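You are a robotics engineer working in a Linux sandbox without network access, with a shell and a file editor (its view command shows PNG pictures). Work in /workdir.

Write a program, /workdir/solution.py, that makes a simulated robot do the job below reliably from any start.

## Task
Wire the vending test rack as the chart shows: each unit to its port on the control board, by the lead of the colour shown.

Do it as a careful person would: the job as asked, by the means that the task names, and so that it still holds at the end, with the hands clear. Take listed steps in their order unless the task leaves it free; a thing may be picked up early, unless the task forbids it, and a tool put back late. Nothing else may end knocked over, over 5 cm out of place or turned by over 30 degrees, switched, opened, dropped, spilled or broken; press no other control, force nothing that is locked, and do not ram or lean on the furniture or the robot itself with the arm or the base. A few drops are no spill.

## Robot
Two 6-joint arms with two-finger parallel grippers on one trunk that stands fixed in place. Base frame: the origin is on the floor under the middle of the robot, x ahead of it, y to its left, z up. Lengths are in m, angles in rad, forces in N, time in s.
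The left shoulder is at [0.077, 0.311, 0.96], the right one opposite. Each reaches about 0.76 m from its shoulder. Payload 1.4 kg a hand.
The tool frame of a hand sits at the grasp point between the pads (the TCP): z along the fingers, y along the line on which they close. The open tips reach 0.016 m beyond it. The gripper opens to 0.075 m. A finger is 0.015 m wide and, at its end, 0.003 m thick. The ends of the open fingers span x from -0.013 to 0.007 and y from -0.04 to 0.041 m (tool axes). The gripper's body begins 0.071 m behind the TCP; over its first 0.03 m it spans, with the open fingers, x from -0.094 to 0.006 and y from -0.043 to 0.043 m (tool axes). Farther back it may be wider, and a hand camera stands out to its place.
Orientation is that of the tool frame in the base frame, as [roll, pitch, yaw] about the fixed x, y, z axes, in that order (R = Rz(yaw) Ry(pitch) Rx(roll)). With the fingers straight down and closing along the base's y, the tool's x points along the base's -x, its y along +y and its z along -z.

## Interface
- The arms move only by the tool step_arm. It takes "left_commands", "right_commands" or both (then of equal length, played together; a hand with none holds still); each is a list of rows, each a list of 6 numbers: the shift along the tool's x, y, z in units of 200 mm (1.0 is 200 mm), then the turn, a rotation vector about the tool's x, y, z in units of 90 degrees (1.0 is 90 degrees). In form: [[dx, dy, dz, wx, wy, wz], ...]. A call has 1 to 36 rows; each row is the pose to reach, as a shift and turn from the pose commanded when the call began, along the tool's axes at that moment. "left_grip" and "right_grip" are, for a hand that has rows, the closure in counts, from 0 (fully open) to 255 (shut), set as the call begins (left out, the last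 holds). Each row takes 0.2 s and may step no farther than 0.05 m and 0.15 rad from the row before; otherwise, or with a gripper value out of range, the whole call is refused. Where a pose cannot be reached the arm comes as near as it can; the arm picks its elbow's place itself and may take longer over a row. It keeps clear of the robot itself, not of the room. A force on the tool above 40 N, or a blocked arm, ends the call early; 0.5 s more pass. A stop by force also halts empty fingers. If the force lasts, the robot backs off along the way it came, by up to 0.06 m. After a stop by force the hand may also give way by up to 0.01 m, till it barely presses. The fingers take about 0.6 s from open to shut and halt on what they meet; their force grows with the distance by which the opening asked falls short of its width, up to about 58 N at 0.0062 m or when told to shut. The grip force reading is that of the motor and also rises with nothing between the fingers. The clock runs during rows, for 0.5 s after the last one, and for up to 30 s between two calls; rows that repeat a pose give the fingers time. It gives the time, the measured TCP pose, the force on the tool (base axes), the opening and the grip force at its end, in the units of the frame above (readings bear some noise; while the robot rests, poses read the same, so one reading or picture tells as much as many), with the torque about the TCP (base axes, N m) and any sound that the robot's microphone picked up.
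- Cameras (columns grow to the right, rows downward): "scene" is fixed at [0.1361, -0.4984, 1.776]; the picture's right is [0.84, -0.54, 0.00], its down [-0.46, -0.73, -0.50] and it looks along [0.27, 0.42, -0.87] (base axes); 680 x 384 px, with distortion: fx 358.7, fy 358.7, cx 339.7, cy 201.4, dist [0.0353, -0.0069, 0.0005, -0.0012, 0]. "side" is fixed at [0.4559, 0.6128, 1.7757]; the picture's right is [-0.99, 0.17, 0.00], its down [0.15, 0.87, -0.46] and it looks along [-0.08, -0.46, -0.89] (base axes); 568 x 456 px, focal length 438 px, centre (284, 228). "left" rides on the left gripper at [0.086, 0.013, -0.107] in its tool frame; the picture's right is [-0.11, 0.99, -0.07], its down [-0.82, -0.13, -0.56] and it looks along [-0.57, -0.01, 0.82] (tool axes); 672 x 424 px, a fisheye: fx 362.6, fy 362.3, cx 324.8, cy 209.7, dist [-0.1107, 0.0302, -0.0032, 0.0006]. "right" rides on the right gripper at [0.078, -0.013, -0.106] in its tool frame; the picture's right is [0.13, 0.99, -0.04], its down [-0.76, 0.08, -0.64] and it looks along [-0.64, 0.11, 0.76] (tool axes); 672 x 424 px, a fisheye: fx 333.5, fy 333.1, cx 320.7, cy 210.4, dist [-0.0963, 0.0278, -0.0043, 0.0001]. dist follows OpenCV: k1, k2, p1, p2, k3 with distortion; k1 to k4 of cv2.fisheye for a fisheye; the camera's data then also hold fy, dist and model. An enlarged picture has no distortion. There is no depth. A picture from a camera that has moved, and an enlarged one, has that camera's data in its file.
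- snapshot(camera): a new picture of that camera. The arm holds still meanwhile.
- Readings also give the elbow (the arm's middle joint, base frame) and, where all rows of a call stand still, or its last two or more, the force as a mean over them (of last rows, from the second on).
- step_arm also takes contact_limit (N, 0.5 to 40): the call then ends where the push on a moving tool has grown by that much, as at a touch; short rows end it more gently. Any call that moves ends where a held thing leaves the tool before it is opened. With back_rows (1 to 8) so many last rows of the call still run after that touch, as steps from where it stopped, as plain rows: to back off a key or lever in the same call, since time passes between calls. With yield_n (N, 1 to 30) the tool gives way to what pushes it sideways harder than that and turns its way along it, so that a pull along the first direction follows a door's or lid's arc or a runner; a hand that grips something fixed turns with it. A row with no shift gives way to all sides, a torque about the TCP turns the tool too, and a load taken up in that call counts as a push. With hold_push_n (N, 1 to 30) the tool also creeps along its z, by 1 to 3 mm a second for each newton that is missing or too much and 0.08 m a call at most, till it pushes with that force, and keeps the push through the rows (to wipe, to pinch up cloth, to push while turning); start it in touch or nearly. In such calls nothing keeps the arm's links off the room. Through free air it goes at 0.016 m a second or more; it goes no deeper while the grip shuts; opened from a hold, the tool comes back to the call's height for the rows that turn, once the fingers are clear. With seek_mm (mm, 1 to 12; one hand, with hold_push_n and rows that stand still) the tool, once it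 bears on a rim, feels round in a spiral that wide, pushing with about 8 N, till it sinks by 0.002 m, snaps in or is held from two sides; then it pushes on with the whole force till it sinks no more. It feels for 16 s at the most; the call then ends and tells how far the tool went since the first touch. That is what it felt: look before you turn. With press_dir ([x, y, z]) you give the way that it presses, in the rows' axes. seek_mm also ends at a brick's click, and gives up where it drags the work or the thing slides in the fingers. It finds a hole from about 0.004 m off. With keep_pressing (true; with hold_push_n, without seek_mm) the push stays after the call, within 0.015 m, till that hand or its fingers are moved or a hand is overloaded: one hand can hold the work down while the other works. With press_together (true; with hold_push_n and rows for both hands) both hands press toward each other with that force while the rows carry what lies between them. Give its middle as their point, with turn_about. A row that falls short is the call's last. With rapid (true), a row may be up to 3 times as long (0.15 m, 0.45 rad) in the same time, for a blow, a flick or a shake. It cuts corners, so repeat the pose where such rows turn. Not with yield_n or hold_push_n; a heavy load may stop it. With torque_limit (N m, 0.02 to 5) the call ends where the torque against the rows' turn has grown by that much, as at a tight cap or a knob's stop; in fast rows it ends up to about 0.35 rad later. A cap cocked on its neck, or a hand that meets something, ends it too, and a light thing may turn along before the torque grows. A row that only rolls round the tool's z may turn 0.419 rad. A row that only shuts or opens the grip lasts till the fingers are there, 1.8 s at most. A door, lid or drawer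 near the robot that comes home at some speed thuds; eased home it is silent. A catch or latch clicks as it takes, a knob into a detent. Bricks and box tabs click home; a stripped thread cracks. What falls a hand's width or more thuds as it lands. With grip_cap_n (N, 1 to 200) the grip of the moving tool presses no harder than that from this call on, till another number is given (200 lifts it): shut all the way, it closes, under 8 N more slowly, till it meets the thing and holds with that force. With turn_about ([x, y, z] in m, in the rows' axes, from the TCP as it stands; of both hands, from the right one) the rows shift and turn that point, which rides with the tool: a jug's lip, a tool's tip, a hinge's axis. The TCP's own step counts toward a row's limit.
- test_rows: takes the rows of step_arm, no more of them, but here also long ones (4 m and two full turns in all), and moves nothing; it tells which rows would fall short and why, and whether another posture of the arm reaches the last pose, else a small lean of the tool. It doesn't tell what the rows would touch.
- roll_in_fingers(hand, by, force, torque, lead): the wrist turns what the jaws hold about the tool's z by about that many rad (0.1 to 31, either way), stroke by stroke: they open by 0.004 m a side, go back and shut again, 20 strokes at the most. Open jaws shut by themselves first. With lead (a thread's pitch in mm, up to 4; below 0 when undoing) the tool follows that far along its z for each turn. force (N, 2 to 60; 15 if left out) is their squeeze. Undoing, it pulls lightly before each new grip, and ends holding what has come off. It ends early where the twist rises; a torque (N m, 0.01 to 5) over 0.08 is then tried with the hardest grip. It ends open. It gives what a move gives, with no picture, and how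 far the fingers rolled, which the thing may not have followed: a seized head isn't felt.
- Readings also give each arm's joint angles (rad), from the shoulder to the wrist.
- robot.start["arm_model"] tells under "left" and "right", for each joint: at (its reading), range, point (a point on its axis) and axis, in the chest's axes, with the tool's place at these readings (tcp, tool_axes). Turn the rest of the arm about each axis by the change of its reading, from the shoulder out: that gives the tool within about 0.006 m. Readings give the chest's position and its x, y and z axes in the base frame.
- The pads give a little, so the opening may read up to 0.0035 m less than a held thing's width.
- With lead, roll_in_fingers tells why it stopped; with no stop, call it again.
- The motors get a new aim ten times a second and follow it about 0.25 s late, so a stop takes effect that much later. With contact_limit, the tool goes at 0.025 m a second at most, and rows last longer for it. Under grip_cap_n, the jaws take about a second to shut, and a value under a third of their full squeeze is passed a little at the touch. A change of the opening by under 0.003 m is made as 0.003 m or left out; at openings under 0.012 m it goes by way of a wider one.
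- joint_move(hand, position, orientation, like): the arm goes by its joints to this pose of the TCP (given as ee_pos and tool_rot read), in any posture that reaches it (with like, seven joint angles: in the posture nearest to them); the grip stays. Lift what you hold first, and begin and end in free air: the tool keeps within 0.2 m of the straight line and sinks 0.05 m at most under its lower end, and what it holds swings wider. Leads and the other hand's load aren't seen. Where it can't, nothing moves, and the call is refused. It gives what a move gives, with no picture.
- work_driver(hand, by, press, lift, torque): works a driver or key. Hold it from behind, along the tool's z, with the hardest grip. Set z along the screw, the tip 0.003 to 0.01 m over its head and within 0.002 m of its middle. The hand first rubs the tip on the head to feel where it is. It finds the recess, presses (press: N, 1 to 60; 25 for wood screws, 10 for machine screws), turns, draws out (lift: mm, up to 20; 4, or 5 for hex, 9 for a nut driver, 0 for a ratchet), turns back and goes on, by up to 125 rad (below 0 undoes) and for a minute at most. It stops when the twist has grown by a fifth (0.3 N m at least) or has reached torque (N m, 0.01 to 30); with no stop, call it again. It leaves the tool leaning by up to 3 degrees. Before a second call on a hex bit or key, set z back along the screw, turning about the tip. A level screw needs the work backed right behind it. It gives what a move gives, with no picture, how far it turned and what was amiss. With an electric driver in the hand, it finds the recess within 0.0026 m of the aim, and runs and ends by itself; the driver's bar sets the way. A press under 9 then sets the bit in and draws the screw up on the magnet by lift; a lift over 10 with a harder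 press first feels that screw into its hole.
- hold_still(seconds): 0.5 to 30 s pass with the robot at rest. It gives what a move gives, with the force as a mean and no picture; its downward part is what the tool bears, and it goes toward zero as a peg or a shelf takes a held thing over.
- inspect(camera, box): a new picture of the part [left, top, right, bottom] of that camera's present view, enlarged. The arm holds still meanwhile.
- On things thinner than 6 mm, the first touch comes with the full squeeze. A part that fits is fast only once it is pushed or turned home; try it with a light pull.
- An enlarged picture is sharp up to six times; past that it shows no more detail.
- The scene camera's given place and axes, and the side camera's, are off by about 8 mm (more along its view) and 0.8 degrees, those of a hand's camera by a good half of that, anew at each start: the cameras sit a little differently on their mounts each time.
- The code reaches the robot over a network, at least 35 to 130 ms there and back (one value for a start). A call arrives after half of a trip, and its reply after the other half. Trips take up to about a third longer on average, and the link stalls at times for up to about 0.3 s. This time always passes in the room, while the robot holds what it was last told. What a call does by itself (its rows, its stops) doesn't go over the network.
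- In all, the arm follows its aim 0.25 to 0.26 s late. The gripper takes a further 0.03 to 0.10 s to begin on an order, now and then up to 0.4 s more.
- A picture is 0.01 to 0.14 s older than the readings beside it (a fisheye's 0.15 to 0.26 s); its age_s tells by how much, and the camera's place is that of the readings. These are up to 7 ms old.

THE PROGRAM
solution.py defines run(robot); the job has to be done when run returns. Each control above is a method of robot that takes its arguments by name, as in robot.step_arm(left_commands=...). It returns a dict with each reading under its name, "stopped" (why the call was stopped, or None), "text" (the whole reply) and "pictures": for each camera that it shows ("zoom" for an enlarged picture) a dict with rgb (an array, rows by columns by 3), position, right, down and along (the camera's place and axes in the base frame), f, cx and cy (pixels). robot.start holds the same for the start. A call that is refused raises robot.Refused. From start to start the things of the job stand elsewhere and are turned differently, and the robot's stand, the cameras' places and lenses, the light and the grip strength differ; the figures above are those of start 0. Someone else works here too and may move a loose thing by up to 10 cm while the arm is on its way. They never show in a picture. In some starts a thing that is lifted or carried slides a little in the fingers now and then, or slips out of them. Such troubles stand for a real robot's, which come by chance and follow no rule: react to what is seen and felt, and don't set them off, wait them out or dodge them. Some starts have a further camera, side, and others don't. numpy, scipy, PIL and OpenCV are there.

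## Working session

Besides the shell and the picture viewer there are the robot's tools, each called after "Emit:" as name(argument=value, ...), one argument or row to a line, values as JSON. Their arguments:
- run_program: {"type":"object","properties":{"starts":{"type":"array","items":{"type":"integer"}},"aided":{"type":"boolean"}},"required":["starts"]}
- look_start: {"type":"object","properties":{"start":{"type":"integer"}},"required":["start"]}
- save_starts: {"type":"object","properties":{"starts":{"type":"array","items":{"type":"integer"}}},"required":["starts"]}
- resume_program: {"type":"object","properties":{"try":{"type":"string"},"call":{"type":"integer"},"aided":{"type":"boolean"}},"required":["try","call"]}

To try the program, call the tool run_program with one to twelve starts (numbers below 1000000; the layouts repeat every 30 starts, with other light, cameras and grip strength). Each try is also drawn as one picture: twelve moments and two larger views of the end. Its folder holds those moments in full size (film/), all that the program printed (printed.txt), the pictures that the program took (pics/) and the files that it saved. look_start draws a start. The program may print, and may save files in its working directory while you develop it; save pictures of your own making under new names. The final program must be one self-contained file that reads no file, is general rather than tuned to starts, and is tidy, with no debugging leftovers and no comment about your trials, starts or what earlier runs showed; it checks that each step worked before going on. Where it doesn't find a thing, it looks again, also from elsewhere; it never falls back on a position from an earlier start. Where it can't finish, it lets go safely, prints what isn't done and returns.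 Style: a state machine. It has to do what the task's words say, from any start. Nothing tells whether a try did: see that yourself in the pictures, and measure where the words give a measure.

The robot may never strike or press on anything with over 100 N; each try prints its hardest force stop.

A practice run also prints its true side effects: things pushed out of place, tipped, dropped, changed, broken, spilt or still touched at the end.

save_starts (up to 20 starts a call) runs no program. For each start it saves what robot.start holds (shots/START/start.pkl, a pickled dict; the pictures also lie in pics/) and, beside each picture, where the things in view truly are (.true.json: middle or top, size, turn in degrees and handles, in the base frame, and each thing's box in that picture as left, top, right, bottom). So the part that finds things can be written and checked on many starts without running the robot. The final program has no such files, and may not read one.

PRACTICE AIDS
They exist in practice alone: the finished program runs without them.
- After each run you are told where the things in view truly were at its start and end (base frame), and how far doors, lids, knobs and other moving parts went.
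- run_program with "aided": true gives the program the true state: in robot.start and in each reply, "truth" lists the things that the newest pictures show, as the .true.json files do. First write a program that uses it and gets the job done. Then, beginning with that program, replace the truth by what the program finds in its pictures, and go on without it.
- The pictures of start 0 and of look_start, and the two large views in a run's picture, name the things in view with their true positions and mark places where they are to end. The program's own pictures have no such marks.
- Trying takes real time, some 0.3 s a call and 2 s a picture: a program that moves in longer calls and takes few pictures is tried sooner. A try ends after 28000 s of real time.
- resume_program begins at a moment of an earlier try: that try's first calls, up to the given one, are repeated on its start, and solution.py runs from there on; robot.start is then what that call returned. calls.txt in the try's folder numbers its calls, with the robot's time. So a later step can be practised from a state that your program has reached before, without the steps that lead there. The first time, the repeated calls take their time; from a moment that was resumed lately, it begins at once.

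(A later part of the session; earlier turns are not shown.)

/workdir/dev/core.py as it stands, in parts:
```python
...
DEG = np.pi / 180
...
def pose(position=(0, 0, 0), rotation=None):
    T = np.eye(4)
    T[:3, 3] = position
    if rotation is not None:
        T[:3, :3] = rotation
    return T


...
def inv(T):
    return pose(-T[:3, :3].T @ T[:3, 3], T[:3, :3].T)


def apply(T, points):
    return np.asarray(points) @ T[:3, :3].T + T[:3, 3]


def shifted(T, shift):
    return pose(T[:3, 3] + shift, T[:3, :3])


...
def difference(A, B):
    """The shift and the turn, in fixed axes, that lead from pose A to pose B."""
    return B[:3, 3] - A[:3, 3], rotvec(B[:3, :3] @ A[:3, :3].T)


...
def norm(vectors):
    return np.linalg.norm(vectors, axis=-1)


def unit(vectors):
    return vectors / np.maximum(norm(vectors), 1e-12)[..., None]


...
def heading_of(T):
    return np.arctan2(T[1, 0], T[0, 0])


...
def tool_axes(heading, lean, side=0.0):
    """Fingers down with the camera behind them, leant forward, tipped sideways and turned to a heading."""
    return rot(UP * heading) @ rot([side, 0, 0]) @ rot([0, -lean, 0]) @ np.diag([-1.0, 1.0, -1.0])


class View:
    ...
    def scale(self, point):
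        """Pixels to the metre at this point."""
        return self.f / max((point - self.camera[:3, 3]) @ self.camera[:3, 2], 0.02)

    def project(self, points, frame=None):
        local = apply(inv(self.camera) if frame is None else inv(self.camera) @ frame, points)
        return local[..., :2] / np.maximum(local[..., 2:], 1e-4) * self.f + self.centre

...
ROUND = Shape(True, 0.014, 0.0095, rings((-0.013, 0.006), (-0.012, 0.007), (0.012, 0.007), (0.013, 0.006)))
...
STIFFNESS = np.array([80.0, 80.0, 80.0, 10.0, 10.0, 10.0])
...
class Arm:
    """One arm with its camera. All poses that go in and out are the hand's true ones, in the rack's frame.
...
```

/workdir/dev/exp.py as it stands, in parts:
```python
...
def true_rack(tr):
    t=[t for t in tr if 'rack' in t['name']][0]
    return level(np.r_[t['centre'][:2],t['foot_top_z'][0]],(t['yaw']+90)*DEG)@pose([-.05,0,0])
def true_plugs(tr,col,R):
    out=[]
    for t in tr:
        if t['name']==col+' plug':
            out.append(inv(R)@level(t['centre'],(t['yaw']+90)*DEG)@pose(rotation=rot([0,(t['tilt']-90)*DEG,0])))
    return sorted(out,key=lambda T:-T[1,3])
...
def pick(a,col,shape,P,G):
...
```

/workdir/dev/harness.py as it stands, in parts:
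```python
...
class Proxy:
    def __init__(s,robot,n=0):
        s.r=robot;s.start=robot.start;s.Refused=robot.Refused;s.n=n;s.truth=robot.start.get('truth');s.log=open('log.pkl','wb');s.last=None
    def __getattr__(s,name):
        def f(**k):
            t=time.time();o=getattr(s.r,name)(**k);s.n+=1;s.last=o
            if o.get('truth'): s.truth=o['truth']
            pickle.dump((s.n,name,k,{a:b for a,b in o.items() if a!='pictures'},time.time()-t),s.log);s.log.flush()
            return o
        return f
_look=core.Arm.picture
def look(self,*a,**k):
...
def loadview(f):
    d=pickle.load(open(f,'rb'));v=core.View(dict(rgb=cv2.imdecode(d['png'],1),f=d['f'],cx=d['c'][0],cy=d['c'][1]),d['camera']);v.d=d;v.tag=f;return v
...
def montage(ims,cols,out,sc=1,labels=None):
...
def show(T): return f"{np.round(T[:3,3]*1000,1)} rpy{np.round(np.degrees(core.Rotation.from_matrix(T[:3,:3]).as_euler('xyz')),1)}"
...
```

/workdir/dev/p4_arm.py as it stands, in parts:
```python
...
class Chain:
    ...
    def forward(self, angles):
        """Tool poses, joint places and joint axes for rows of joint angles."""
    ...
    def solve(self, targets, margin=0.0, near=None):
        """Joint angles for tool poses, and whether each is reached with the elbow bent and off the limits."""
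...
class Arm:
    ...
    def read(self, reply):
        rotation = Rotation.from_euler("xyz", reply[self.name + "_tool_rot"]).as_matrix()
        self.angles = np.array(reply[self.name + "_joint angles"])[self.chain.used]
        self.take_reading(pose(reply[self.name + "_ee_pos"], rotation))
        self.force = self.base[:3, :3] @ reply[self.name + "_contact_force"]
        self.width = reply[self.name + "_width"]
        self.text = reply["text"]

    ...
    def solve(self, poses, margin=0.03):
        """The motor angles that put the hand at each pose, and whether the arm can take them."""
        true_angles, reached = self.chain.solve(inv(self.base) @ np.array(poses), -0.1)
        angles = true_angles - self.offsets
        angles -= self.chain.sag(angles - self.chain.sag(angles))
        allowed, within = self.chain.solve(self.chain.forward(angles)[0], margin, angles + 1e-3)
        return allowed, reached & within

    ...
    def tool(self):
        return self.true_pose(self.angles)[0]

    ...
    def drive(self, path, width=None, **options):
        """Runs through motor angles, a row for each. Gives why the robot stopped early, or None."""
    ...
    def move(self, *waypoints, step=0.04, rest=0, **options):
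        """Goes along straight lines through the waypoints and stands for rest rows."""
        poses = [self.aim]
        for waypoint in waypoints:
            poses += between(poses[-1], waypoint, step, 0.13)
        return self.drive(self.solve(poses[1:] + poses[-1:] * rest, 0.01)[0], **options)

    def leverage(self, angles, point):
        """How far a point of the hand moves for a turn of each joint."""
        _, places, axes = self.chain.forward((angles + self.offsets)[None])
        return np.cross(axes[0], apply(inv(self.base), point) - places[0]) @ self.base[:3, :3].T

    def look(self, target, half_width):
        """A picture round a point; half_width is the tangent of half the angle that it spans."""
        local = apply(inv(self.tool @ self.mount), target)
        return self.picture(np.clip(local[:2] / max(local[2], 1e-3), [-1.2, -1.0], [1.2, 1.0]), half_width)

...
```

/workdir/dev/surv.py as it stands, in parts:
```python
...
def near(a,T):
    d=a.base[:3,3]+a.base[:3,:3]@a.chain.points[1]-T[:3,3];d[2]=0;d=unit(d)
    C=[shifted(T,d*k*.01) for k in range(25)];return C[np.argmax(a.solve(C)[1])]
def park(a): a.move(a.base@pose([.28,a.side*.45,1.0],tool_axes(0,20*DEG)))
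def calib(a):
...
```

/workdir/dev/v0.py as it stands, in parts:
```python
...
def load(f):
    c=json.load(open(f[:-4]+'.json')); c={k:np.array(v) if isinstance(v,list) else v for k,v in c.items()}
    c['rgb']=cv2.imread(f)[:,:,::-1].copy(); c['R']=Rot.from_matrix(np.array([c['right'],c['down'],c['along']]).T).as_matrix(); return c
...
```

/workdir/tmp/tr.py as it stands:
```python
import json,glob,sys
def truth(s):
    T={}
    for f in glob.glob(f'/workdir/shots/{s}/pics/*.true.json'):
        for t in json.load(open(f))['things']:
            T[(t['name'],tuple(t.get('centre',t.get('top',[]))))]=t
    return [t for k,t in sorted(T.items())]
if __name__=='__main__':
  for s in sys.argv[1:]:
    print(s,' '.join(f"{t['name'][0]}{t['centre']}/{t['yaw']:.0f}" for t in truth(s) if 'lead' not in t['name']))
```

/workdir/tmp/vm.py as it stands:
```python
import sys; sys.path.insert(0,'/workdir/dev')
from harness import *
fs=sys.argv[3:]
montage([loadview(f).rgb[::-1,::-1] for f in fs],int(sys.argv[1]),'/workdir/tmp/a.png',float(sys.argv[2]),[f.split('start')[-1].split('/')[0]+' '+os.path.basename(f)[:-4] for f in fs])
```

```bash
cd /workdir && python - <<'E'
import sys,glob; sys.path.insert(0,'/workdir/dev')
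from harness import *
ims=[]
for s,pat,i,p in ((6,'calib',7,(0,-.29,0)),(6,'calib',8,(0,-.29,0)),(6,'run',7,(.05,-.32,0)),(8,'run',7,(.08,-.32,0)),(1,'run',7,(.05,-.32,0)),(11,'run',7,(.09,-.31,0)),(8,'run',3,(.08,.32,0)),(11,'run',3,(.08,.32,0)),(9,'run',3,(.08,.32,0)),(4,'run',3,(.1,.32,0))):
    v=loadview(sorted(glob.glob(f'/workdir/runs/009_start{s}/v/*_{pat}.pkl'))[i])
    c=v.project(np.array(p));k=380/(.22*v.scale(np.array(p)))
    ims.append(cv2.warpAffine(v.rgb,np.array([[-k,0,190+k*c[0]],[0,-k,190+k*c[1]]]),(380,380),flags=cv2.INTER_CUBIC))
    print(s,[ (t['tilt'],t['foot_top_z']) for t in v.d['truth'] if 'rack' in t['name']],[t['centre'][2] for t in v.d['truth'] if 'plug' in t['name']][:2])
montage(ims,5,'/workdir/tmp/a.png',1,[6,6,6,8,1,11,8,11,9,4])
E
```

```text
6 [(0, [0.734, 0.86])] [0.741, 0.741]
6 [(0, [0.734, 0.86])] [0.741, 0.741]
6 [] [0.741, 0.741]
8 [] [0.749, 0.749]
1 [] [0.745, 0.745]
11 [] [0.748, 0.748]
8 [] [0.749, 0.749]
11 [] [0.748, 0.748]
9 [] [0.752, 0.752]
4 [] [0.74, 0.74]
```

View /workdir/tmp/a.png

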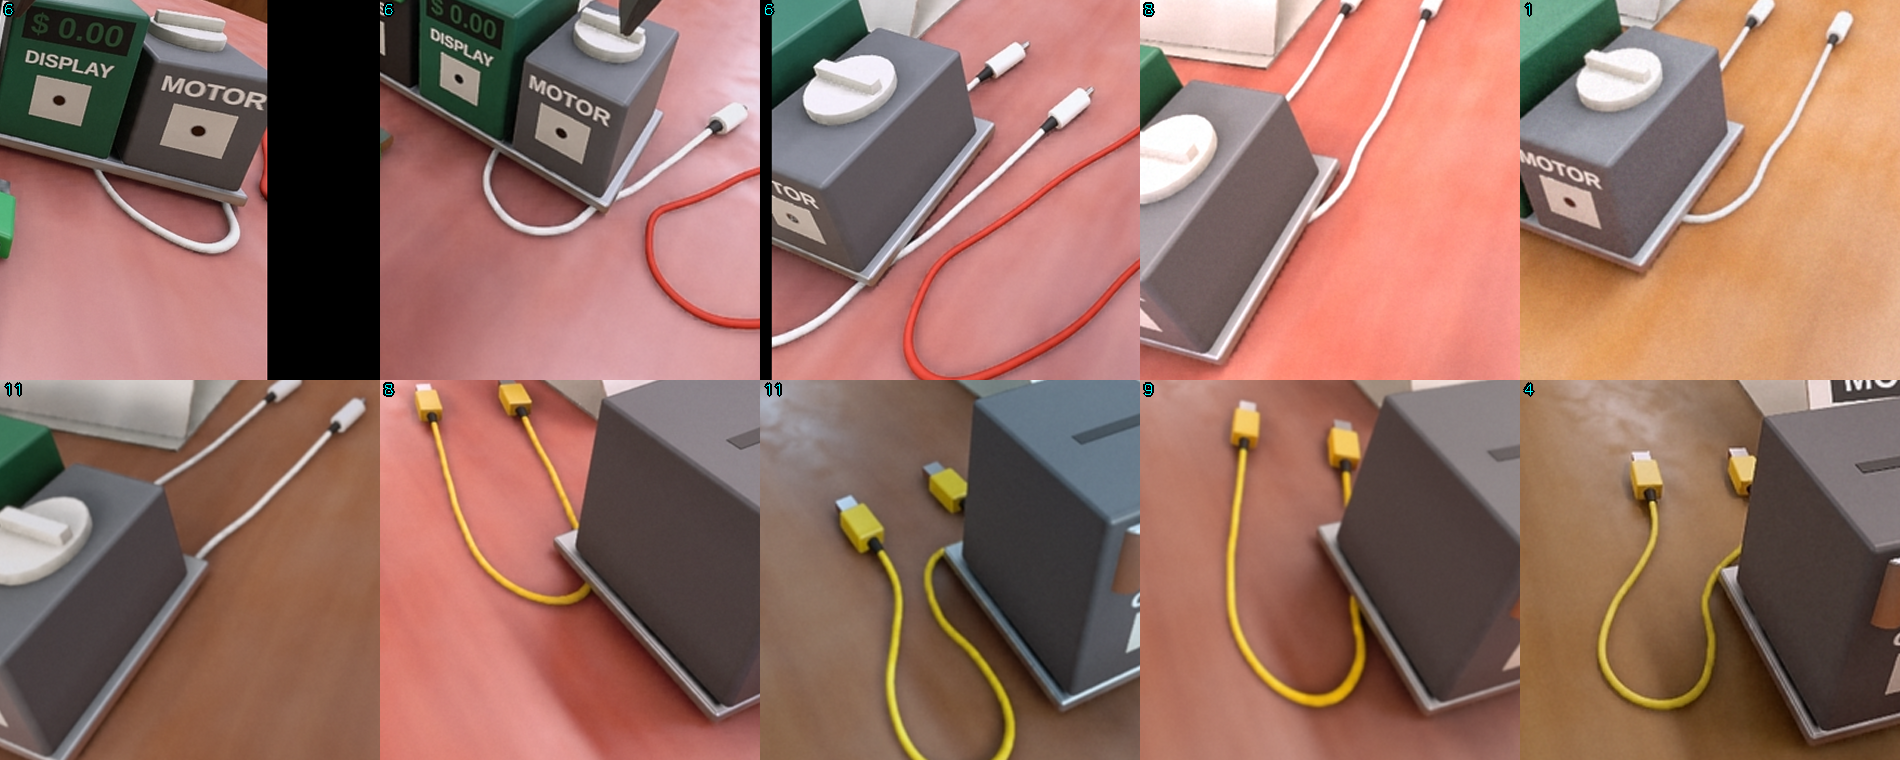

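```bash
cd /workdir && cat > dev/exp3.py <<'E'
from exp import *
def run(robot):
    sys.stdout=open('out.txt','w',1)
    robot=Proxy(robot)
    arms=[Arm(robot,n) for n in ('left','right')]
    surv.park(arms[0]);a=arms[1];surv.calib(a)
    for y,h in ((-.26,-5),):
        C=[pose([x,y,.045],tool_axes(h*DEG,62*DEG)) for x in np.arange(-.15,-.09,.01)];ok=a.solve(C)[1];print(ok)
        if ok.any():
            T=C[np.argmax(ok)]
            a.move(shifted(T,[0,0,.1]),T,step=.02,rest=1);a.look([0,-.24,0],.4);a.look([0,-.05,0],.4);a.move(shifted(T,[0,0,.1]))
    a.move(surv.near(a,pose([0,-.33,.25],tool_axes(0,30*DEG))),rest=1);a.look([.1,-.3,0],1)
    R=true_rack(robot.start['truth']);P=true_plugs(robot.truth,'white',R)[1];print(show(P))
    Gs=[pose([0,0,.010],tool_axes(0,l*DEG)) for l in (25,30,35,40,45,48)]
    ok=a.solve([shifted(P@G,[0,0,.045]) for G in Gs],0.01)[1]&a.solve([P@G for G in Gs],0.01)[1];print(ok)
    if not ok.any():return
    G=Gs[np.argmax(ok)]
    a.move(shifted(P@G,[-.02,0,.15]))
    P=pick(a,'white',ROUND,P,G)
    a.move(shifted(a.aim,[0,0,.02]))
    for k in range(10):
        s=a.move(surv.near(a,shifted(a.aim,[-.003,-.025,0])),step=.013,rest=1);a.look([.12,-.3,0],1)
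        print(s,np.round(difference(a.tool,a.aim)[0]*1000),np.round(a.force,1),[show(p) for p in true_plugs(robot.truth,'white',R)])
        if norm(difference(a.tool,a.aim)[0])>.04:break
E
cat > solution.py <<'E'
import sys; sys.path.insert(0,'/workdir/dev')
from exp3 import run
E
python - <<'E'
import sys; sys.path.insert(0,'/workdir/dev'); sys.path.insert(0,'/workdir/tmp')
from exp import *
from tr import truth
for s in range(40):
    tr=truth(s);R=true_rack(tr)
    o=''
    for c in ('yellow','white'):
        P=true_plugs(tr,c,R);L=[t for t in tr if t['name']==c+' lead']
        o+=c[0]+' '+' '.join(f"({p[0,3]*100:.0f},{p[1,3]*100:.0f},{heading_of(p)/DEG:.0f})" for p in P)+(' mid(%.0f,%.0f)'%tuple(apply(inv(R),L[0]['centre'])[:2]*100) if L else '')+'  '
    print(s,o)
E
```

```text
Traceback (most recent call last):
  File "<stdin>", line 5, in <module>
  File "/workdir/dev/exp.py", line 5, in true_rack
    t=[t for t in tr if 'rack' in t['name']][0]
      ~~~~~~~~~~~~~~~~~~~~~~~~~~~~~~~~~~~~~~^^^
IndexError: list index out of range
```

Emit:
run_program(
  starts=[6,8,31,11],
  aided=true,
)

```text
start 6: the program crashed; ended at 22 s after 17 calls; force stops 0; side effects: none; picture: runs/014_start6/film.png
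truly, at the start (base frame, m): yellow lead middle [0.66, 0.441, 0.737]; yellow plug middle [0.768, 0.442, 0.741], turned -109.0 degrees; yellow plug middle [0.745, 0.375, 0.741], turned -109.0 degrees; blue lead middle [0.393, 0.116, 0.737]; blue plug middle [0.471, 0.156, 0.741], turned -86.0 degrees; blue plug middle [0.476, 0.087, 0.741], turned -86.0 degrees; green lead middle [0.388, -0.105, 0.737]; green plug middle [0.472, -0.077, 0.741], turned -94.0 degrees; green plug middle [0.467, -0.147, 0.741], turned -94.0 degrees; white lead middle [0.563, -0.254, 0.737]; white plug middle [0.677, -0.256, 0.742], turned -109.0 degrees; white plug middle [0.653, -0.323, 0.741], turned -109.0 degrees; red lead middle [0.577, -0.366, 0.737]; red plug middle [0.693, -0.399, 0.741], turned -123.0 degrees; red plug middle [0.656, -0.458, 0.741], turned -123.0 degrees
truly, at the end (base frame, m): yellow lead middle [0.66, 0.441, 0.737]; yellow plug middle [0.768, 0.442, 0.741], turned -109.0 degrees; yellow plug middle [0.745, 0.375, 0.741], turned -109.0 degrees; blue lead middle [0.393, 0.116, 0.737]; blue plug middle [0.471, 0.156, 0.741], turned -86.0 degrees; blue plug middle [0.476, 0.087, 0.741], turned -86.0 degrees; green lead middle [0.388, -0.105, 0.737]; green plug middle [0.472, -0.077, 0.741], turned -94.0 degrees; green plug middle [0.467, -0.147, 0.741], turned -94.0 degrees; white lead middle [0.563, -0.254, 0.737]; white plug middle [0.677, -0.256, 0.742], turned -109.0 degrees; white plug middle [0.653, -0.323, 0.741], turned -109.0 degrees; red lead middle [0.577, -0.366, 0.737]; red plug middle [0.693, -0.399, 0.741], turned -123.0 degrees; red plug middle [0.656, -0.458, 0.741], turned -123.0 degrees; vending test rack middle [0.579, 0.03, 0.797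], turned -91.0 degrees
Traceback (most recent call last):
  File "/workdir/dev/exp3.py", line 13, in run
    R=true_rack(robot.start['truth']);P=true_plugs(robot.truth,'white',R)[1];print(show(P))
  File "/workdir/dev/exp.py", line 5, in true_rack
    t=[t for t in tr if 'rack' in t['name']][0]
      ~~~~~~~~~~~~~~~~~~~~~~~~~~~~~~~~~~~~~~^^^
IndexError: list index out of range

start 8: the program ran to its end; ended at 36 s after 37 calls; force stops 0; side effects: vr white lead b is still touched; picture: runs/014_start8/film.png
truly, at the start (base frame, m): yellow lead middle [0.596, 0.333, 0.745]; yellow plug middle [0.704, 0.33, 0.749], turned -111.0 degrees; yellow plug middle [0.679, 0.264, 0.749], turned -111.0 degrees; blue lead middle [0.325, 0.113, 0.745]; blue plug middle [0.407, 0.146, 0.749], turned -91.0 degrees; blue plug middle [0.406, 0.076, 0.749], turned -91.0 degrees; green lead middle [0.327, -0.118, 0.745]; green plug middle [0.409, -0.084, 0.749], turned -91.0 degrees; green plug middle [0.408, -0.154, 0.749], turned -91.0 degrees; white lead middle [0.583, -0.266, 0.745]; white plug middle [0.689, -0.225, 0.749], turned -87.0 degrees; white plug middle [0.693, -0.295, 0.749], turned -87.0 degrees; red lead middle [0.545, -0.519, 0.742]; red plug middle [0.648, -0.456, 0.749], turned -75.0 degrees; red plug middle [0.666, -0.524, 0.749], turned -75.0 degrees; vending test rack middle [0.504, 0.02, 0.805], turned -91.0 degrees
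truly, at the end (base frame, m): yellow lead middle [0.596, 0.333, 0.745]; yellow plug middle [0.704, 0.33, 0.749], turned -111.0 degrees; blue lead middle [0.325, 0.113, 0.745]; blue plug middle [0.407, 0.146, 0.749], turned -91.0 degrees; blue plug middle [0.406, 0.076, 0.749], turned -91.0 degrees; green lead middle [0.327, -0.118, 0.745]; green plug middle [0.409, -0.084, 0.749], turned -91.0 degrees; green plug middle [0.408, -0.154, 0.749], turned -91.0 degrees; white lead middle [0.573, -0.289, 0.746]; white plug middle [0.689, -0.225, 0.749], turned -87.0 degrees; white plug middle [0.649, -0.403, 0.751], turned -84.0 degrees; red lead middle [0.545, -0.519, 0.742]; red plug middle [0.648, -0.456, 0.749], turned -75.0 degrees; red plug middle [0.666, -0.524, 0.749], turned -75.0 degrees; wiring chart middle [0.699, 0.014, 0.875], turned -90.0 degrees

start 31: the program crashed; ended at 20 s after 17 calls; force stops 0; side effects: none; picture: runs/014_start31/film.png
truly, at the start (base frame, m): yellow lead middle [0.505, 0.377, 0.745]; yellow plug middle [0.584, 0.413, 0.749], turned -64.0 degrees; yellow plug middle [0.615, 0.35, 0.749], turned -64.0 degrees; blue lead middle [0.313, 0.133, 0.745]; blue plug middle [0.388, 0.179, 0.749], turned -82.0 degrees; blue plug middle [0.398, 0.11, 0.749], turned -82.0 degrees; green lead middle [0.327, -0.086, 0.745]; green plug middle [0.405, -0.044, 0.749], turned -85.0 degrees; green plug middle [0.411, -0.114, 0.749], turned -85.0 degrees; white lead middle [0.581, -0.261, 0.745]; white plug middle [0.685, -0.216, 0.749], turned -85.0 degrees; white plug middle [0.692, -0.286, 0.749], turned -85.0 degrees; red lead middle [0.66, -0.521, 0.735]; red plug middle [0.736, -0.43, 0.749], turned -55.0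 degrees; red plug middle [0.776, -0.487, 0.749], turned -55.0 degrees
truly, at the end (base frame, m): yellow lead middle [0.505, 0.377, 0.745]; yellow plug middle [0.584, 0.413, 0.749], turned -64.0 degrees; yellow plug middle [0.615, 0.35, 0.749], turned -64.0 degrees; blue lead middle [0.313, 0.133, 0.745]; blue plug middle [0.388, 0.179, 0.749], turned -82.0 degrees; blue plug middle [0.398, 0.11, 0.749], turned -82.0 degrees; green lead middle [0.327, -0.086, 0.745]; green plug middle [0.405, -0.044, 0.749], turned -85.0 degrees; green plug middle [0.411, -0.114, 0.749], turned -85.0 degrees; white lead middle [0.581, -0.261, 0.745]; white plug middle [0.685, -0.216, 0.749], turned -85.0 degrees; white plug middle [0.692, -0.286, 0.749], turned -85.0 degrees; red lead middle [0.66, -0.521, 0.735]; red plug middle [0.736, -0.43, 0.749], turned -55.0 degrees; red plug middle [0.776, -0.487, 0.749], turned -55.0 degrees; vending test rack middle [0.514, 0.04, 0.805], turned -88.0 degrees
Traceback (most recent call last):
  File "/workdir/dev/exp3.py", line 13, in run
    R=true_rack(robot.start['truth']);P=true_plugs(robot.truth,'white',R)[1];print(show(P))
  File "/workdir/dev/exp.py", line 5, in true_rack
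    t=[t for t in tr if 'rack' in t['name']][0]
      ~~~~~~~~~~~~~~~~~~~~~~~~~~~~~~~~~~~~~~^^^
IndexError: list index out of range

start 11: the program ran to its end; ended at 28 s after 27 calls; force stops 0; side effects: vr rack is still touched; picture: runs/014_start11/film.png
truly, at the start (base frame, m): yellow lead middle [0.599, 0.347, 0.743]; yellow plug middle [0.68, 0.347, 0.748], turned -91.0 degrees; yellow plug middle [0.679, 0.277, 0.748], turned -91.0 degrees; blue lead middle [0.36, 0.035, 0.744]; blue plug middle [0.439, 0.074, 0.748], turned -87.0 degrees; blue plug middle [0.442, 0.004, 0.748], turned -87.0 degrees; green lead middle [0.356, -0.13, 0.744]; green plug middle [0.438, -0.097, 0.748], turned -91.0 degrees; green plug middle [0.436, -0.167, 0.748], turned -91.0 degrees; white lead middle [0.631, -0.279, 0.743]; white plug middle [0.745, -0.282, 0.748], turned -109.0 degrees; white plug middle [0.721, -0.348, 0.748], turned -110.0 degrees; red lead middle [0.614, -0.535, 0.742]; red plug middle [0.698, -0.449, 0.748], turned -61.0 degrees; red plug middle [0.732, -0.51, 0.748], turned -61.0 degrees; vending test rack middle [0.561, 0.005, 0.804], turned -95.0 degrees
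truly, at the end (base frame, m): yellow lead middle [0.599, 0.347, 0.743]; yellow plug middle [0.68, 0.347, 0.748], turned -91.0 degrees; yellow plug middle [0.679, 0.277, 0.748], turned -91.0 degrees; blue lead middle [0.36, 0.035, 0.744]; blue plug middle [0.439, 0.074, 0.748], turned -87.0 degrees; blue plug middle [0.442, 0.004, 0.748], turned -87.0 degrees; green lead middle [0.356, -0.13, 0.744]; green plug middle [0.438, -0.097, 0.748], turned -91.0 degrees; green plug middle [0.436, -0.167, 0.748], turned -91.0 degrees; white lead middle [0.631, -0.279, 0.743]; white plug middle [0.744, -0.283, 0.748], turned -109.0 degrees; white plug middle [0.721, -0.349, 0.748], turned -110.0 degrees; red lead middle [0.614, -0.535, 0.742]; red plug middle [0.698, -0.449, 0.748], turned -61.0 degrees; red plug middle [0.732, -0.51, 0.748], turned -61.0 degrees; wiring chart middle [0.757, -0.026, 0.874], turned -91.0 degrees
```

```bash
cd /workdir && for d in runs/014*; do echo $d; cat $d/out.txt | sed 's/rpy//g;s/  */ /g'; done; python tmp/vm.py 3 0.9 $(for d in runs/014*; do ls $d/v/*_run.pkl | sed -n '1p'; done) $(ls runs/014_start6/v/*_run.pkl | sed -n '2p;$p')
```

```text
runs/014_start11
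right 5 False True [0.7 0.4 0.6 0. 0.1 0.1] [0.1 0.2 0.1] [502.3 6.3 739.9] [-0. 0.1 -4.5]
[False True True True True True]
[ 240.2 -337.7 7. ] [ 0. 0. -15.]
[False False False False True True]
fit 0.82 0.88 [ 237.2 -341. -0.1] [ 0.6 -1.5 -14.7]
at [-34.9 3.2 -29.8] [-1.2 -0.2 -0.3] [-0.1763 0.4816 21.6999]
0.0 [-2.6937 0.5848 22.5956]
fit 0.26 0.22 [ 241.2 -331. 50.5] [-1.7 3.9 -9.4]
None [-11. -29. -61.] [-3. 4.4 15.9] ['[ 257.4 -271. 7. ] [ 0. 0. -14.]', '[ 240.2 -338.7 7. ] [ 0. 0. -15.]']
runs/014_start31
right 5 True True [0.6 0.3 0.3 0.1 0.1 0.1] [ 7.6 -4. -6.1] [468.5 34. 740.3] [0. 0.2 0.9]
[False False True True True True]
runs/014_start6
right 5 True True [0.7 0.5 0.5 0. 0. 0.2] [ 7.1 5.2 -2. ] [524.1 36. 733.2] [ 0.1 0.1 -0.2]
[ True True True True True True]
runs/014_start8
right 5 True True [0.2 0.4 0.9 0.1 0.1 0.1] [-10.2 -2. 8.8] [460.5 23.8 736.4] [ 0. 0.1 -1. ]
[False False False False True True]
[ 244.5 -311.7 7. ] [0. 0. 4.]
[False False False True True True]
fit 0.86 0.83 [ 244.6 -307.6 -0.2] [ 8.2 -1.3 4.1]
at [ 1.7 -0.2 0.4] [ 0.1 0.3 -0. ] [-13.983 -1.3335 2.3805]
0.0124 [-2.7924 -0.4467 -0.4039]
fit 0.8 0.82 [ 243.7 -305.3 -0.5] [-2.8 0.1 4.8]
None [ 0. -1. 4.] [ 3.7 0.1 -1. ] ['[ 239.2 -241.7 7. ] [0. 0. 4.]', '[ 238.8 -331.8 19. ] [ 0. -1. 4.]']
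None [-0. -0. 5.] [ 3.3 -0.6 -1.8] ['[ 239.2 -241.7 7. ] [0. 0. 4.]', '[ 236.3 -357.8 18. ] [ 0. -1. 4.]']
None [ 3. -4. 8.] [ 1.5 -0.1 -1.3] ['[ 239.2 -241.7 7. ] [0. 0. 4.]', '[ 229.6 -377.9 15. ] [ 0. -1. 5.]']
None [ 9. -9. 11.] [-0.9 1.3 -0.4] ['[ 239.2 -241.7 7. ] [0. 0. 4.]', '[ 220. -397.1 11. ] [ 0. -3. 5.]']
None [ 16. -18. 13.] [-9.2 3.8 0.4] ['[ 239.2 -241.7 7. ] [0. 0. 4.]', '[ 209.2 -412.3 9. ] [ 0. -5. 6.]']
None [ 20. -33. 14.] [-8.5 4.7 -0. ] ['[ 239.2 -241.7 7. ] [0. 0. 4.]', '[ 202.4 -420.4 9. ] [ 0. -6. 7.]']
```

View /workdir/tmp/a.png

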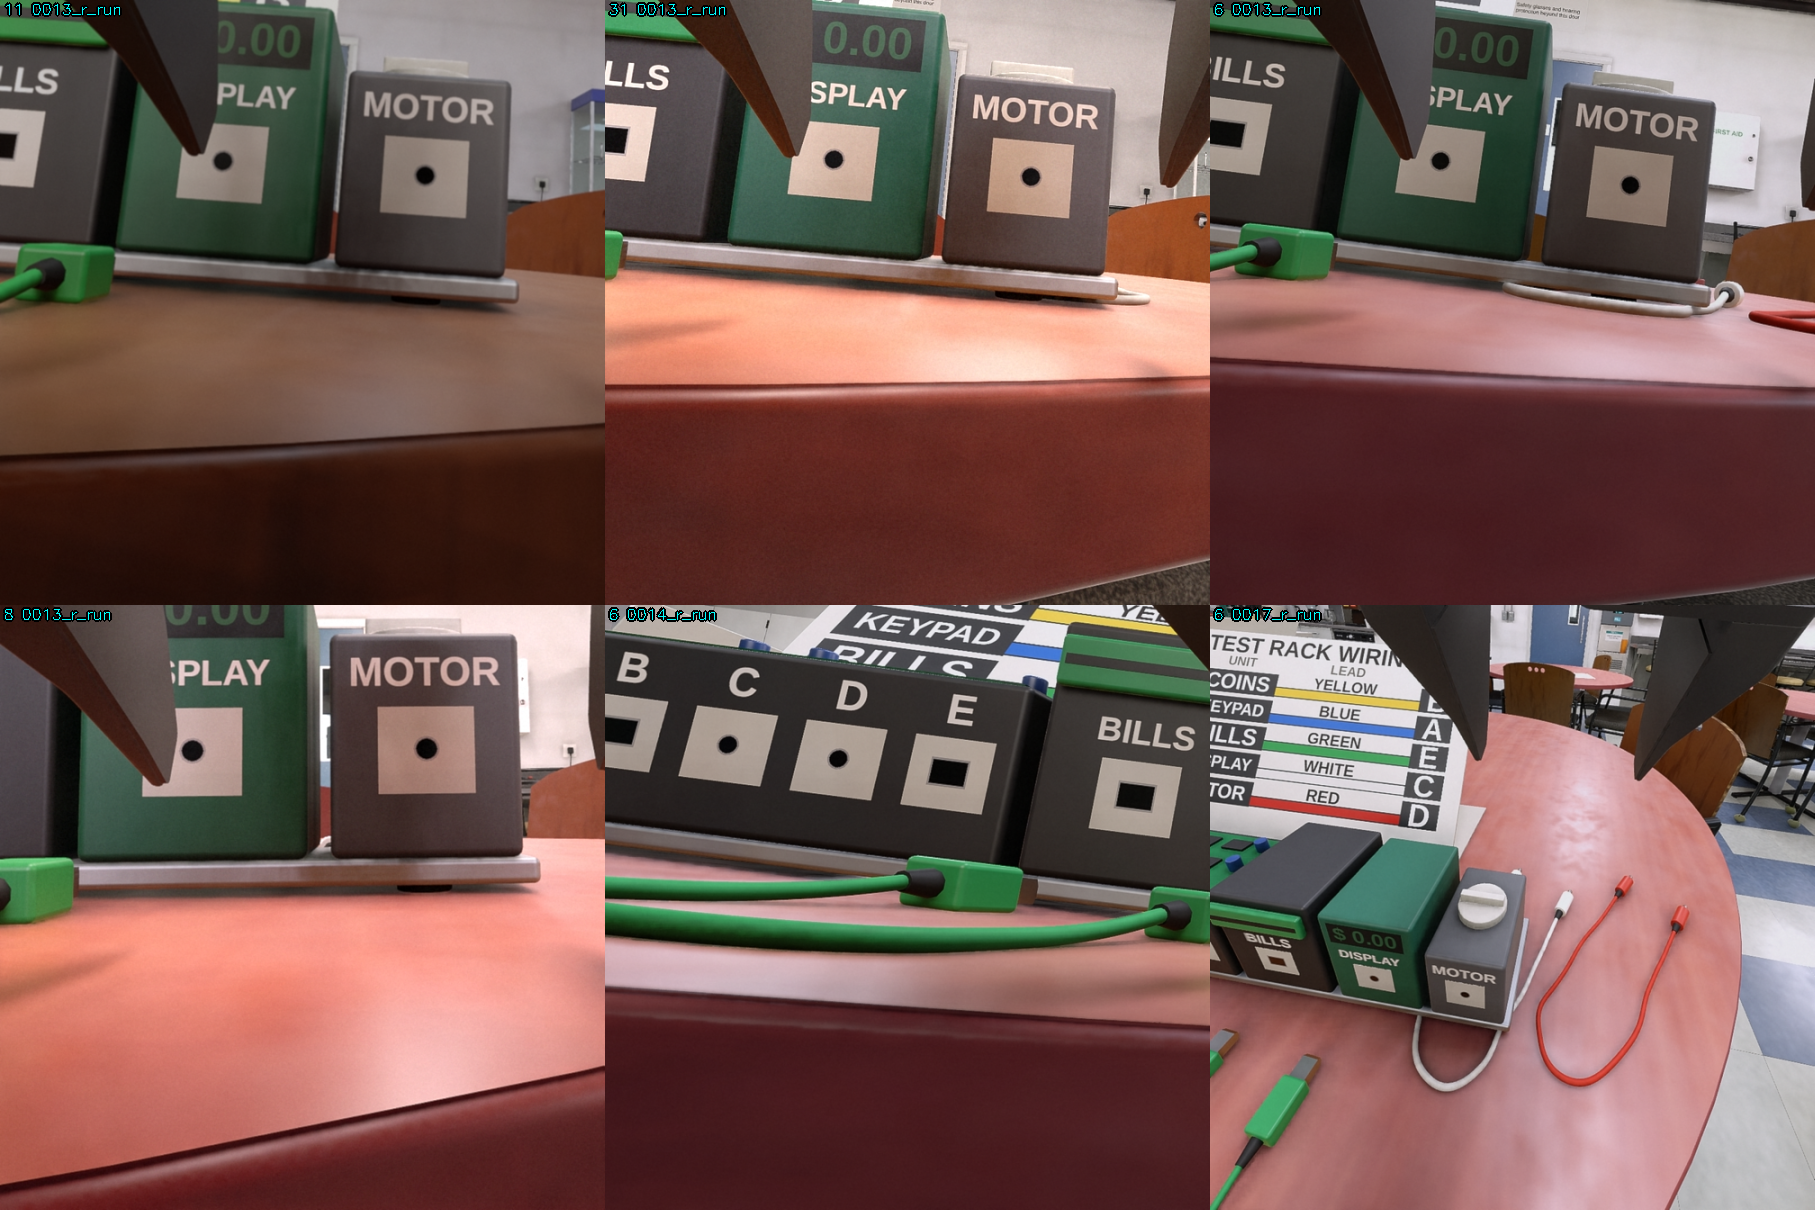

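```bash
cd /workdir
python - <<'E'
s=open('dev/harness.py').read()
s=s.replace("""            if o.get('truth'): s.truth=o['truth']
""","""            if o.get('truth'):
                s.truth=o['truth']
                for t in s.truth:
                    if 'rack' in t['name']: s.rack=t
""").replace("s.last=None\n","s.last=None;s.rack=([t for t in s.truth or [] if 'rack' in t['name']]+[None])[0]\n")
s+='''
def save_arms(arms,*extra,name='arms.pkl'):
    robot=arms[0].robot
    for a in arms: a.robot=None
    pickle.dump((arms,robot.n,extra),open(name,'wb'));print('saved at call',robot.n)
    for a in arms: a.robot=robot
def load_arms(robot,run,name='arms.pkl'):
    arms,n,extra=pickle.load(open(f'/workdir/runs/{run}/{name}','rb'));robot=Proxy(robot,n)
    for a in arms: a.robot=robot
    return (robot,arms)+tuple(extra)
'''
open('dev/harness.py','w').write(s)
s=open('dev/exp3.py').read()
s=s[:s.index('    for y,h in')]+'''    R=true_rack([robot.rack])
    a.move(surv.near(a,pose([0,-.33,.25],tool_axes(0,30*DEG))),rest=1);a.look([.1,-.3,0],1)
    P=true_plugs(robot.truth,'white',R)[1];print(show(P))
    Gs=[pose([0,0,.010],tool_axes(0,l*DEG)) for l in (25,30,35,40,45,48)]
    ok=a.solve([shifted(P@G,[0,0,.045]) for G in Gs],0.01)[1]&a.solve([P@G for G in Gs],0.01)[1];print(ok)
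    G=Gs[np.argmax(ok)]
    a.move(shifted(P@G,[-.02,0,.15]))
    P=pick(a,'white',ROUND,P,G)
    a.move(shifted(a.aim,[0,0,.03]))
    T=pose([.14,-.44,.04],tool_axes(-45*DEG,40*DEG));print(a.solve([T])[1])
    a.move(T,step=.02,rest=1);save_arms(arms,R,G)
    pull(a,robot,R,np.array([.05,-.3,0]))
def pull(a,robot,R,src,forces=(2,4,6,8,10,12,14,16,18,20,22,24,26,28,30),col='white'):
    T0=a.aim
    d=unit(a.tool[:3,3]-src)
    for F in forces:
        t=(a.tool[:3,3]-T0[:3,3])@d
        q,ok=a.solve([shifted(T0,d*t)]);q=q[0]
        q=q+a.leverage(q,a.tool[:3,3])@(d*F)/STIFFNESS
        if not ok[0] or not a.chain.solve(a.chain.forward(q[None])[0],0,q)[1][0]: print('limit',q);break
        n=int(abs(q-a.command).max()/.04)+1
        s=a.drive([a.command+(q-a.command)*(k+1)/n for k in range(n)]+[q]);a.look(src,1)
        print(F,s,round(t*1000),np.round(a.force,1),[show(p) for p in true_plugs(robot.truth,col,R)],robot.rack['centre'],robot.last.get('heard'))
        if s:break
'''
open('dev/exp3.py','w').write(s)
E
```

```text
(no output)
```

Emit:
run_program(
  starts=[8],
  aided=true,
)

```text
start 8: the program crashed; ended at 1 s after 1 calls; force stops 0; side effects: none; picture: runs/015_start8/film.png
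truly, at the start (base frame, m): yellow lead middle [0.596, 0.333, 0.745]; yellow plug middle [0.704, 0.33, 0.749], turned -111.0 degrees; yellow plug middle [0.679, 0.264, 0.749], turned -111.0 degrees; blue lead middle [0.325, 0.113, 0.745]; blue plug middle [0.407, 0.146, 0.749], turned -91.0 degrees; blue plug middle [0.406, 0.076, 0.749], turned -91.0 degrees; green lead middle [0.327, -0.118, 0.745]; green plug middle [0.409, -0.084, 0.749], turned -91.0 degrees; green plug middle [0.408, -0.154, 0.749], turned -91.0 degrees; white lead middle [0.583, -0.266, 0.745]; white plug middle [0.689, -0.225, 0.749], turned -87.0 degrees; white plug middle [0.693, -0.295, 0.749], turned -87.0 degrees; red lead middle [0.545, -0.519, 0.742]; red plug middle [0.648, -0.456, 0.749], turned -75.0 degrees; red plug middle [0.666, -0.524, 0.749], turned -75.0 degrees; vending test rack middle [0.504, 0.02, 0.805], turned -91.0 degrees
truly, at the end (base frame, m): yellow lead middle [0.596, 0.333, 0.745]; yellow plug middle [0.704, 0.33, 0.749], turned -111.0 degrees; yellow plug middle [0.679, 0.264, 0.749], turned -111.0 degrees; blue lead middle [0.325, 0.113, 0.745]; blue plug middle [0.407, 0.146, 0.749], turned -91.0 degrees; blue plug middle [0.406, 0.076, 0.749], turned -91.0 degrees; green lead middle [0.327, -0.118, 0.745]; green plug middle [0.409, -0.084, 0.749], turned -91.0 degrees; green plug middle [0.408, -0.154, 0.749], turned -91.0 degrees; white lead middle [0.583, -0.266, 0.745]; white plug middle [0.689, -0.225, 0.749], turned -87.0 degrees; white plug middle [0.693, -0.295, 0.749], turned -87.0 degrees; red lead middle [0.545, -0.519, 0.742]; red plug middle [0.648, -0.456, 0.749], turned -75.0 degrees; red plug middle [0.666, -0.524, 0.749], turned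 -75.0 degrees; vending test rack middle [0.504, 0.02, 0.805], turned -91.0 degrees
Traceback (most recent call last):
  File "/workdir/dev/exp3.py", line 6, in run
    surv.park(arms[0]);a=arms[1];surv.calib(a)
    ~~~~~~~~~^^^^^^^^^
  File "/workdir/dev/surv.py", line 6, in park
    def park(a): a.move(a.base@pose([.28,a.side*.45,1.0],tool_axes(0,20*DEG)))
                 ~~~~~~^^^^^^^^^^^^^^^^^^^^^^^^^^^^^^^^^^^^^^^^^^^^^^^^^^^^^^^
  File "/workdir/dev/core.py", line 606, in move
    return self.drive(self.solve(poses[1:] + poses[-1:] * rest, 0.01)[0], **options)
           ~~~~~~~~~~^^^^^^^^^^^^^^^^^^^^^^^^^^^^^^^^^^^^^^^^^^^^^^^^^^^^^^^^^^^^^^^
  File "/workdir/dev/core.py", line 593, in drive
    reply = self.robot.step_arm(**{self.name + "_commands": rows}, **options)
  File "/workdir/dev/harness.py", line 15, in f
    pickle.dump((s.n,name,k,{a:b for a,b in o.items() if a!='pictures'},time.time()-t),s.log);s.log.flush()
                                                                        ~~~~~~~~~~~^~
TypeError: unsupported operand type(s) for -: 'float' and 'dict'
```

```bash
cd /workdir && for d in runs/015*; do echo $d; cat $d/out.txt | sed 's/rpy//g;s/  */ /g'; done; ls runs/015*/film
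```

```text
runs/015_start8
00_0s.png
01_0s.png
02_0s.png
03_0s.png
04_0s.png
05_0s.png
06_1s.png
07_1s.png
08_1s.png
09_1s.png
10_1s.png
11_1s.png
```

```bash
cd /workdir && sed -i "s/                for t in s.truth:/                for u in s.truth:/;s/                    if 'rack' in t\['name'\]: s.rack=t/                    if 'rack' in u['name']: s.rack=u/" dev/harness.py
```

```text
(no output)
```

Emit:
run_program(
  starts=[8],
  aided=true,
)

```text
start 8: the program ran to its end; ended at 42 s after 48 calls; force stops 1, the hardest at 40 N; side effects: vr white lead b is still touched; picture: runs/016_start8/film.png
truly, at the start (base frame, m): yellow lead middle [0.596, 0.333, 0.745]; yellow plug middle [0.704, 0.33, 0.749], turned -111.0 degrees; yellow plug middle [0.679, 0.264, 0.749], turned -111.0 degrees; blue lead middle [0.325, 0.113, 0.745]; blue plug middle [0.407, 0.146, 0.749], turned -91.0 degrees; blue plug middle [0.406, 0.076, 0.749], turned -91.0 degrees; green lead middle [0.327, -0.118, 0.745]; green plug middle [0.409, -0.084, 0.749], turned -91.0 degrees; green plug middle [0.408, -0.154, 0.749], turned -91.0 degrees; white lead middle [0.583, -0.266, 0.745]; white plug middle [0.689, -0.225, 0.749], turned -87.0 degrees; white plug middle [0.693, -0.295, 0.749], turned -87.0 degrees; red lead middle [0.545, -0.519, 0.742]; red plug middle [0.648, -0.456, 0.749], turned -75.0 degrees; red plug middle [0.666, -0.524, 0.749], turned -75.0 degrees; vending test rack middle [0.504, 0.02, 0.805], turned -91.0 degrees
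truly, at the end (base frame, m): yellow lead middle [0.596, 0.333, 0.745]; yellow plug middle [0.704, 0.33, 0.749], turned -111.0 degrees; blue lead middle [0.325, 0.113, 0.745]; blue plug middle [0.407, 0.146, 0.749], turned -91.0 degrees; blue plug middle [0.406, 0.076, 0.749], turned -91.0 degrees; green lead middle [0.327, -0.118, 0.745]; green plug middle [0.409, -0.084, 0.749], turned -91.0 degrees; green plug middle [0.408, -0.154, 0.749], turned -91.0 degrees; white lead middle [0.599, -0.332, 0.766]; white plug middle [0.651, -0.204, 0.749], turned -86.0 degrees; white plug middle [0.669, -0.5, 0.823], turned -136.0 degrees; red lead middle [0.545, -0.519, 0.742]; red plug middle [0.648, -0.456, 0.749], turned -75.0 degrees; red plug middle [0.666, -0.524, 0.749], turned -75.0 degrees
```

```bash
cd /workdir && for d in runs/016*; do echo $d; cat $d/out.txt | sed 's/rpy//g;s/  */ /g'; done; python tmp/vm.py 3 0.8 $(ls runs/016_start8/v/*_pull.pkl | sed -n '2p;6p;$p')
```

```text
runs/016_start8
right 5 True True [0.2 0.5 0.5 0.1 0.1 0. ] [-10.1 -2. 8.7] [460.1 24.2 736.7] [-0. 0.1 -0.8]
[ 244.5 -311.7 7. ] [0. 0. 4.]
[False False False True True True]
fit 0.87 0.82 [ 244.9 -308.8 -0.7] [ 2.4 -1.6 4.1]
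at [-0.2 0.9 0. ] [-0. -0.3 0. ] [-0.096 -0.3014 0.2998]
0.0124 [-4.0953 -0.4589 1.195 ]
fit 0.8 0.76 [ 243.7 -307.1 -0.8] [-5.5 0.1 4.9]
[ True]
saved at call 22
2 None -1 [ 0.5 0.3 -1.7] ['[ 239.2 -241.7 7. ] [0. 0. 4.]', '[ 144.8 -444.4 38. ] [ 0. 2. -45.]'] [0.504, 0.02, 0.805] None
4 None 9 [-3.2 1. 0.1] ['[ 239.3 -242.7 7. ] [0. 0. 4.]', '[ 156. -458.2 53. ] [ 0. 3. -46.]'] [0.504, 0.02, 0.805] None
6 None 30 [-6.6 5.1 -1.2] ['[ 239.3 -242.7 7. ] [0. 0. 4.]', '[ 159.1 -461.2 45. ] [ 0. 1. -45.]'] [0.504, 0.02, 0.805] None
8 None 34 [-1.8 6.7 -2. ] ['[ 239.3 -242.7 7. ] [0. 0. 4.]', '[ 160.1 -463.1 43. ] [ 0. 0. -45.]'] [0.504, 0.02, 0.805] None
10 None 37 [-8.1 8.7 -3. ] ['[ 239.2 -241.7 7. ] [0. 0. 4.]', '[ 161.1 -463.1 44. ] [ 0. 0. -44.]'] [0.504, 0.02, 0.805] None
12 None 38 [-15.5 11. -2.4] ['[ 239.2 -241.7 7. ] [0. 0. 4.]', '[ 162.1 -463.1 45. ] [ 0. 0. -44.]'] [0.504, 0.02, 0.805] None
14 None 40 [-6.7 11. -4.1] ['[ 238.2 -241.8 7. ] [0. 0. 4.]', '[ 165.1 -465.1 46. ] [ 0. 0. -44.]'] [0.504, 0.02, 0.805] None
16 None 44 [ 4.2 10.1 -5.7] ['[ 232.2 -240.9 7. ] [0. 0. 1.]', '[ 174.4 -477.9 55. ] [ 0. 3. -46.]'] [0.504, 0.02, 0.805] None
18 None 62 [-12.9 15.7 -5.6] ['[ 232.2 -240.9 7. ] [0. 0. 1.]', '[ 182.3 -476.8 53. ] [ -0. 1. -44.]'] [0.504, 0.02, 0.805] None
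20 None 66 [-2.3 15.3 -6. ] ['[ 231.2 -239.9 7. ] [0. 0. 0.]', '[ 189.3 -475.6 55. ] [ 0. 3. -44.]'] [0.504, 0.02, 0.805] None
22 None 71 [-11.9 19.3 -6.7] ['[ 229.2 -239.9 7. ] [0. 0. 0.]', '[ 195.3 -475.5 56. ] [ 0. 7. -44.]'] [0.504, 0.02, 0.805] None
24 None 75 [-7.5 15.8 -6.1] ['[ 219. -226.1 7. ] [0. 0. 2.]', '[ 204.7 -499.4 70. ] [ 0. 10. -47.]'] [0.504, 0.02, 0.805] None
26 stopped in row 7 (right hand): the force on the tool passed its limit at 40 N (the readings are from after the stop); the commanded pose is now the measured one 102 [-13.2 3.3 -0.4] ['[ 200.9 -221.4 7. ] [0. 0. 5.]', '[ 223. -516.1 80. ] [ 0. 10. -45.]'] [0.504, 0.02, 0.805] None
```

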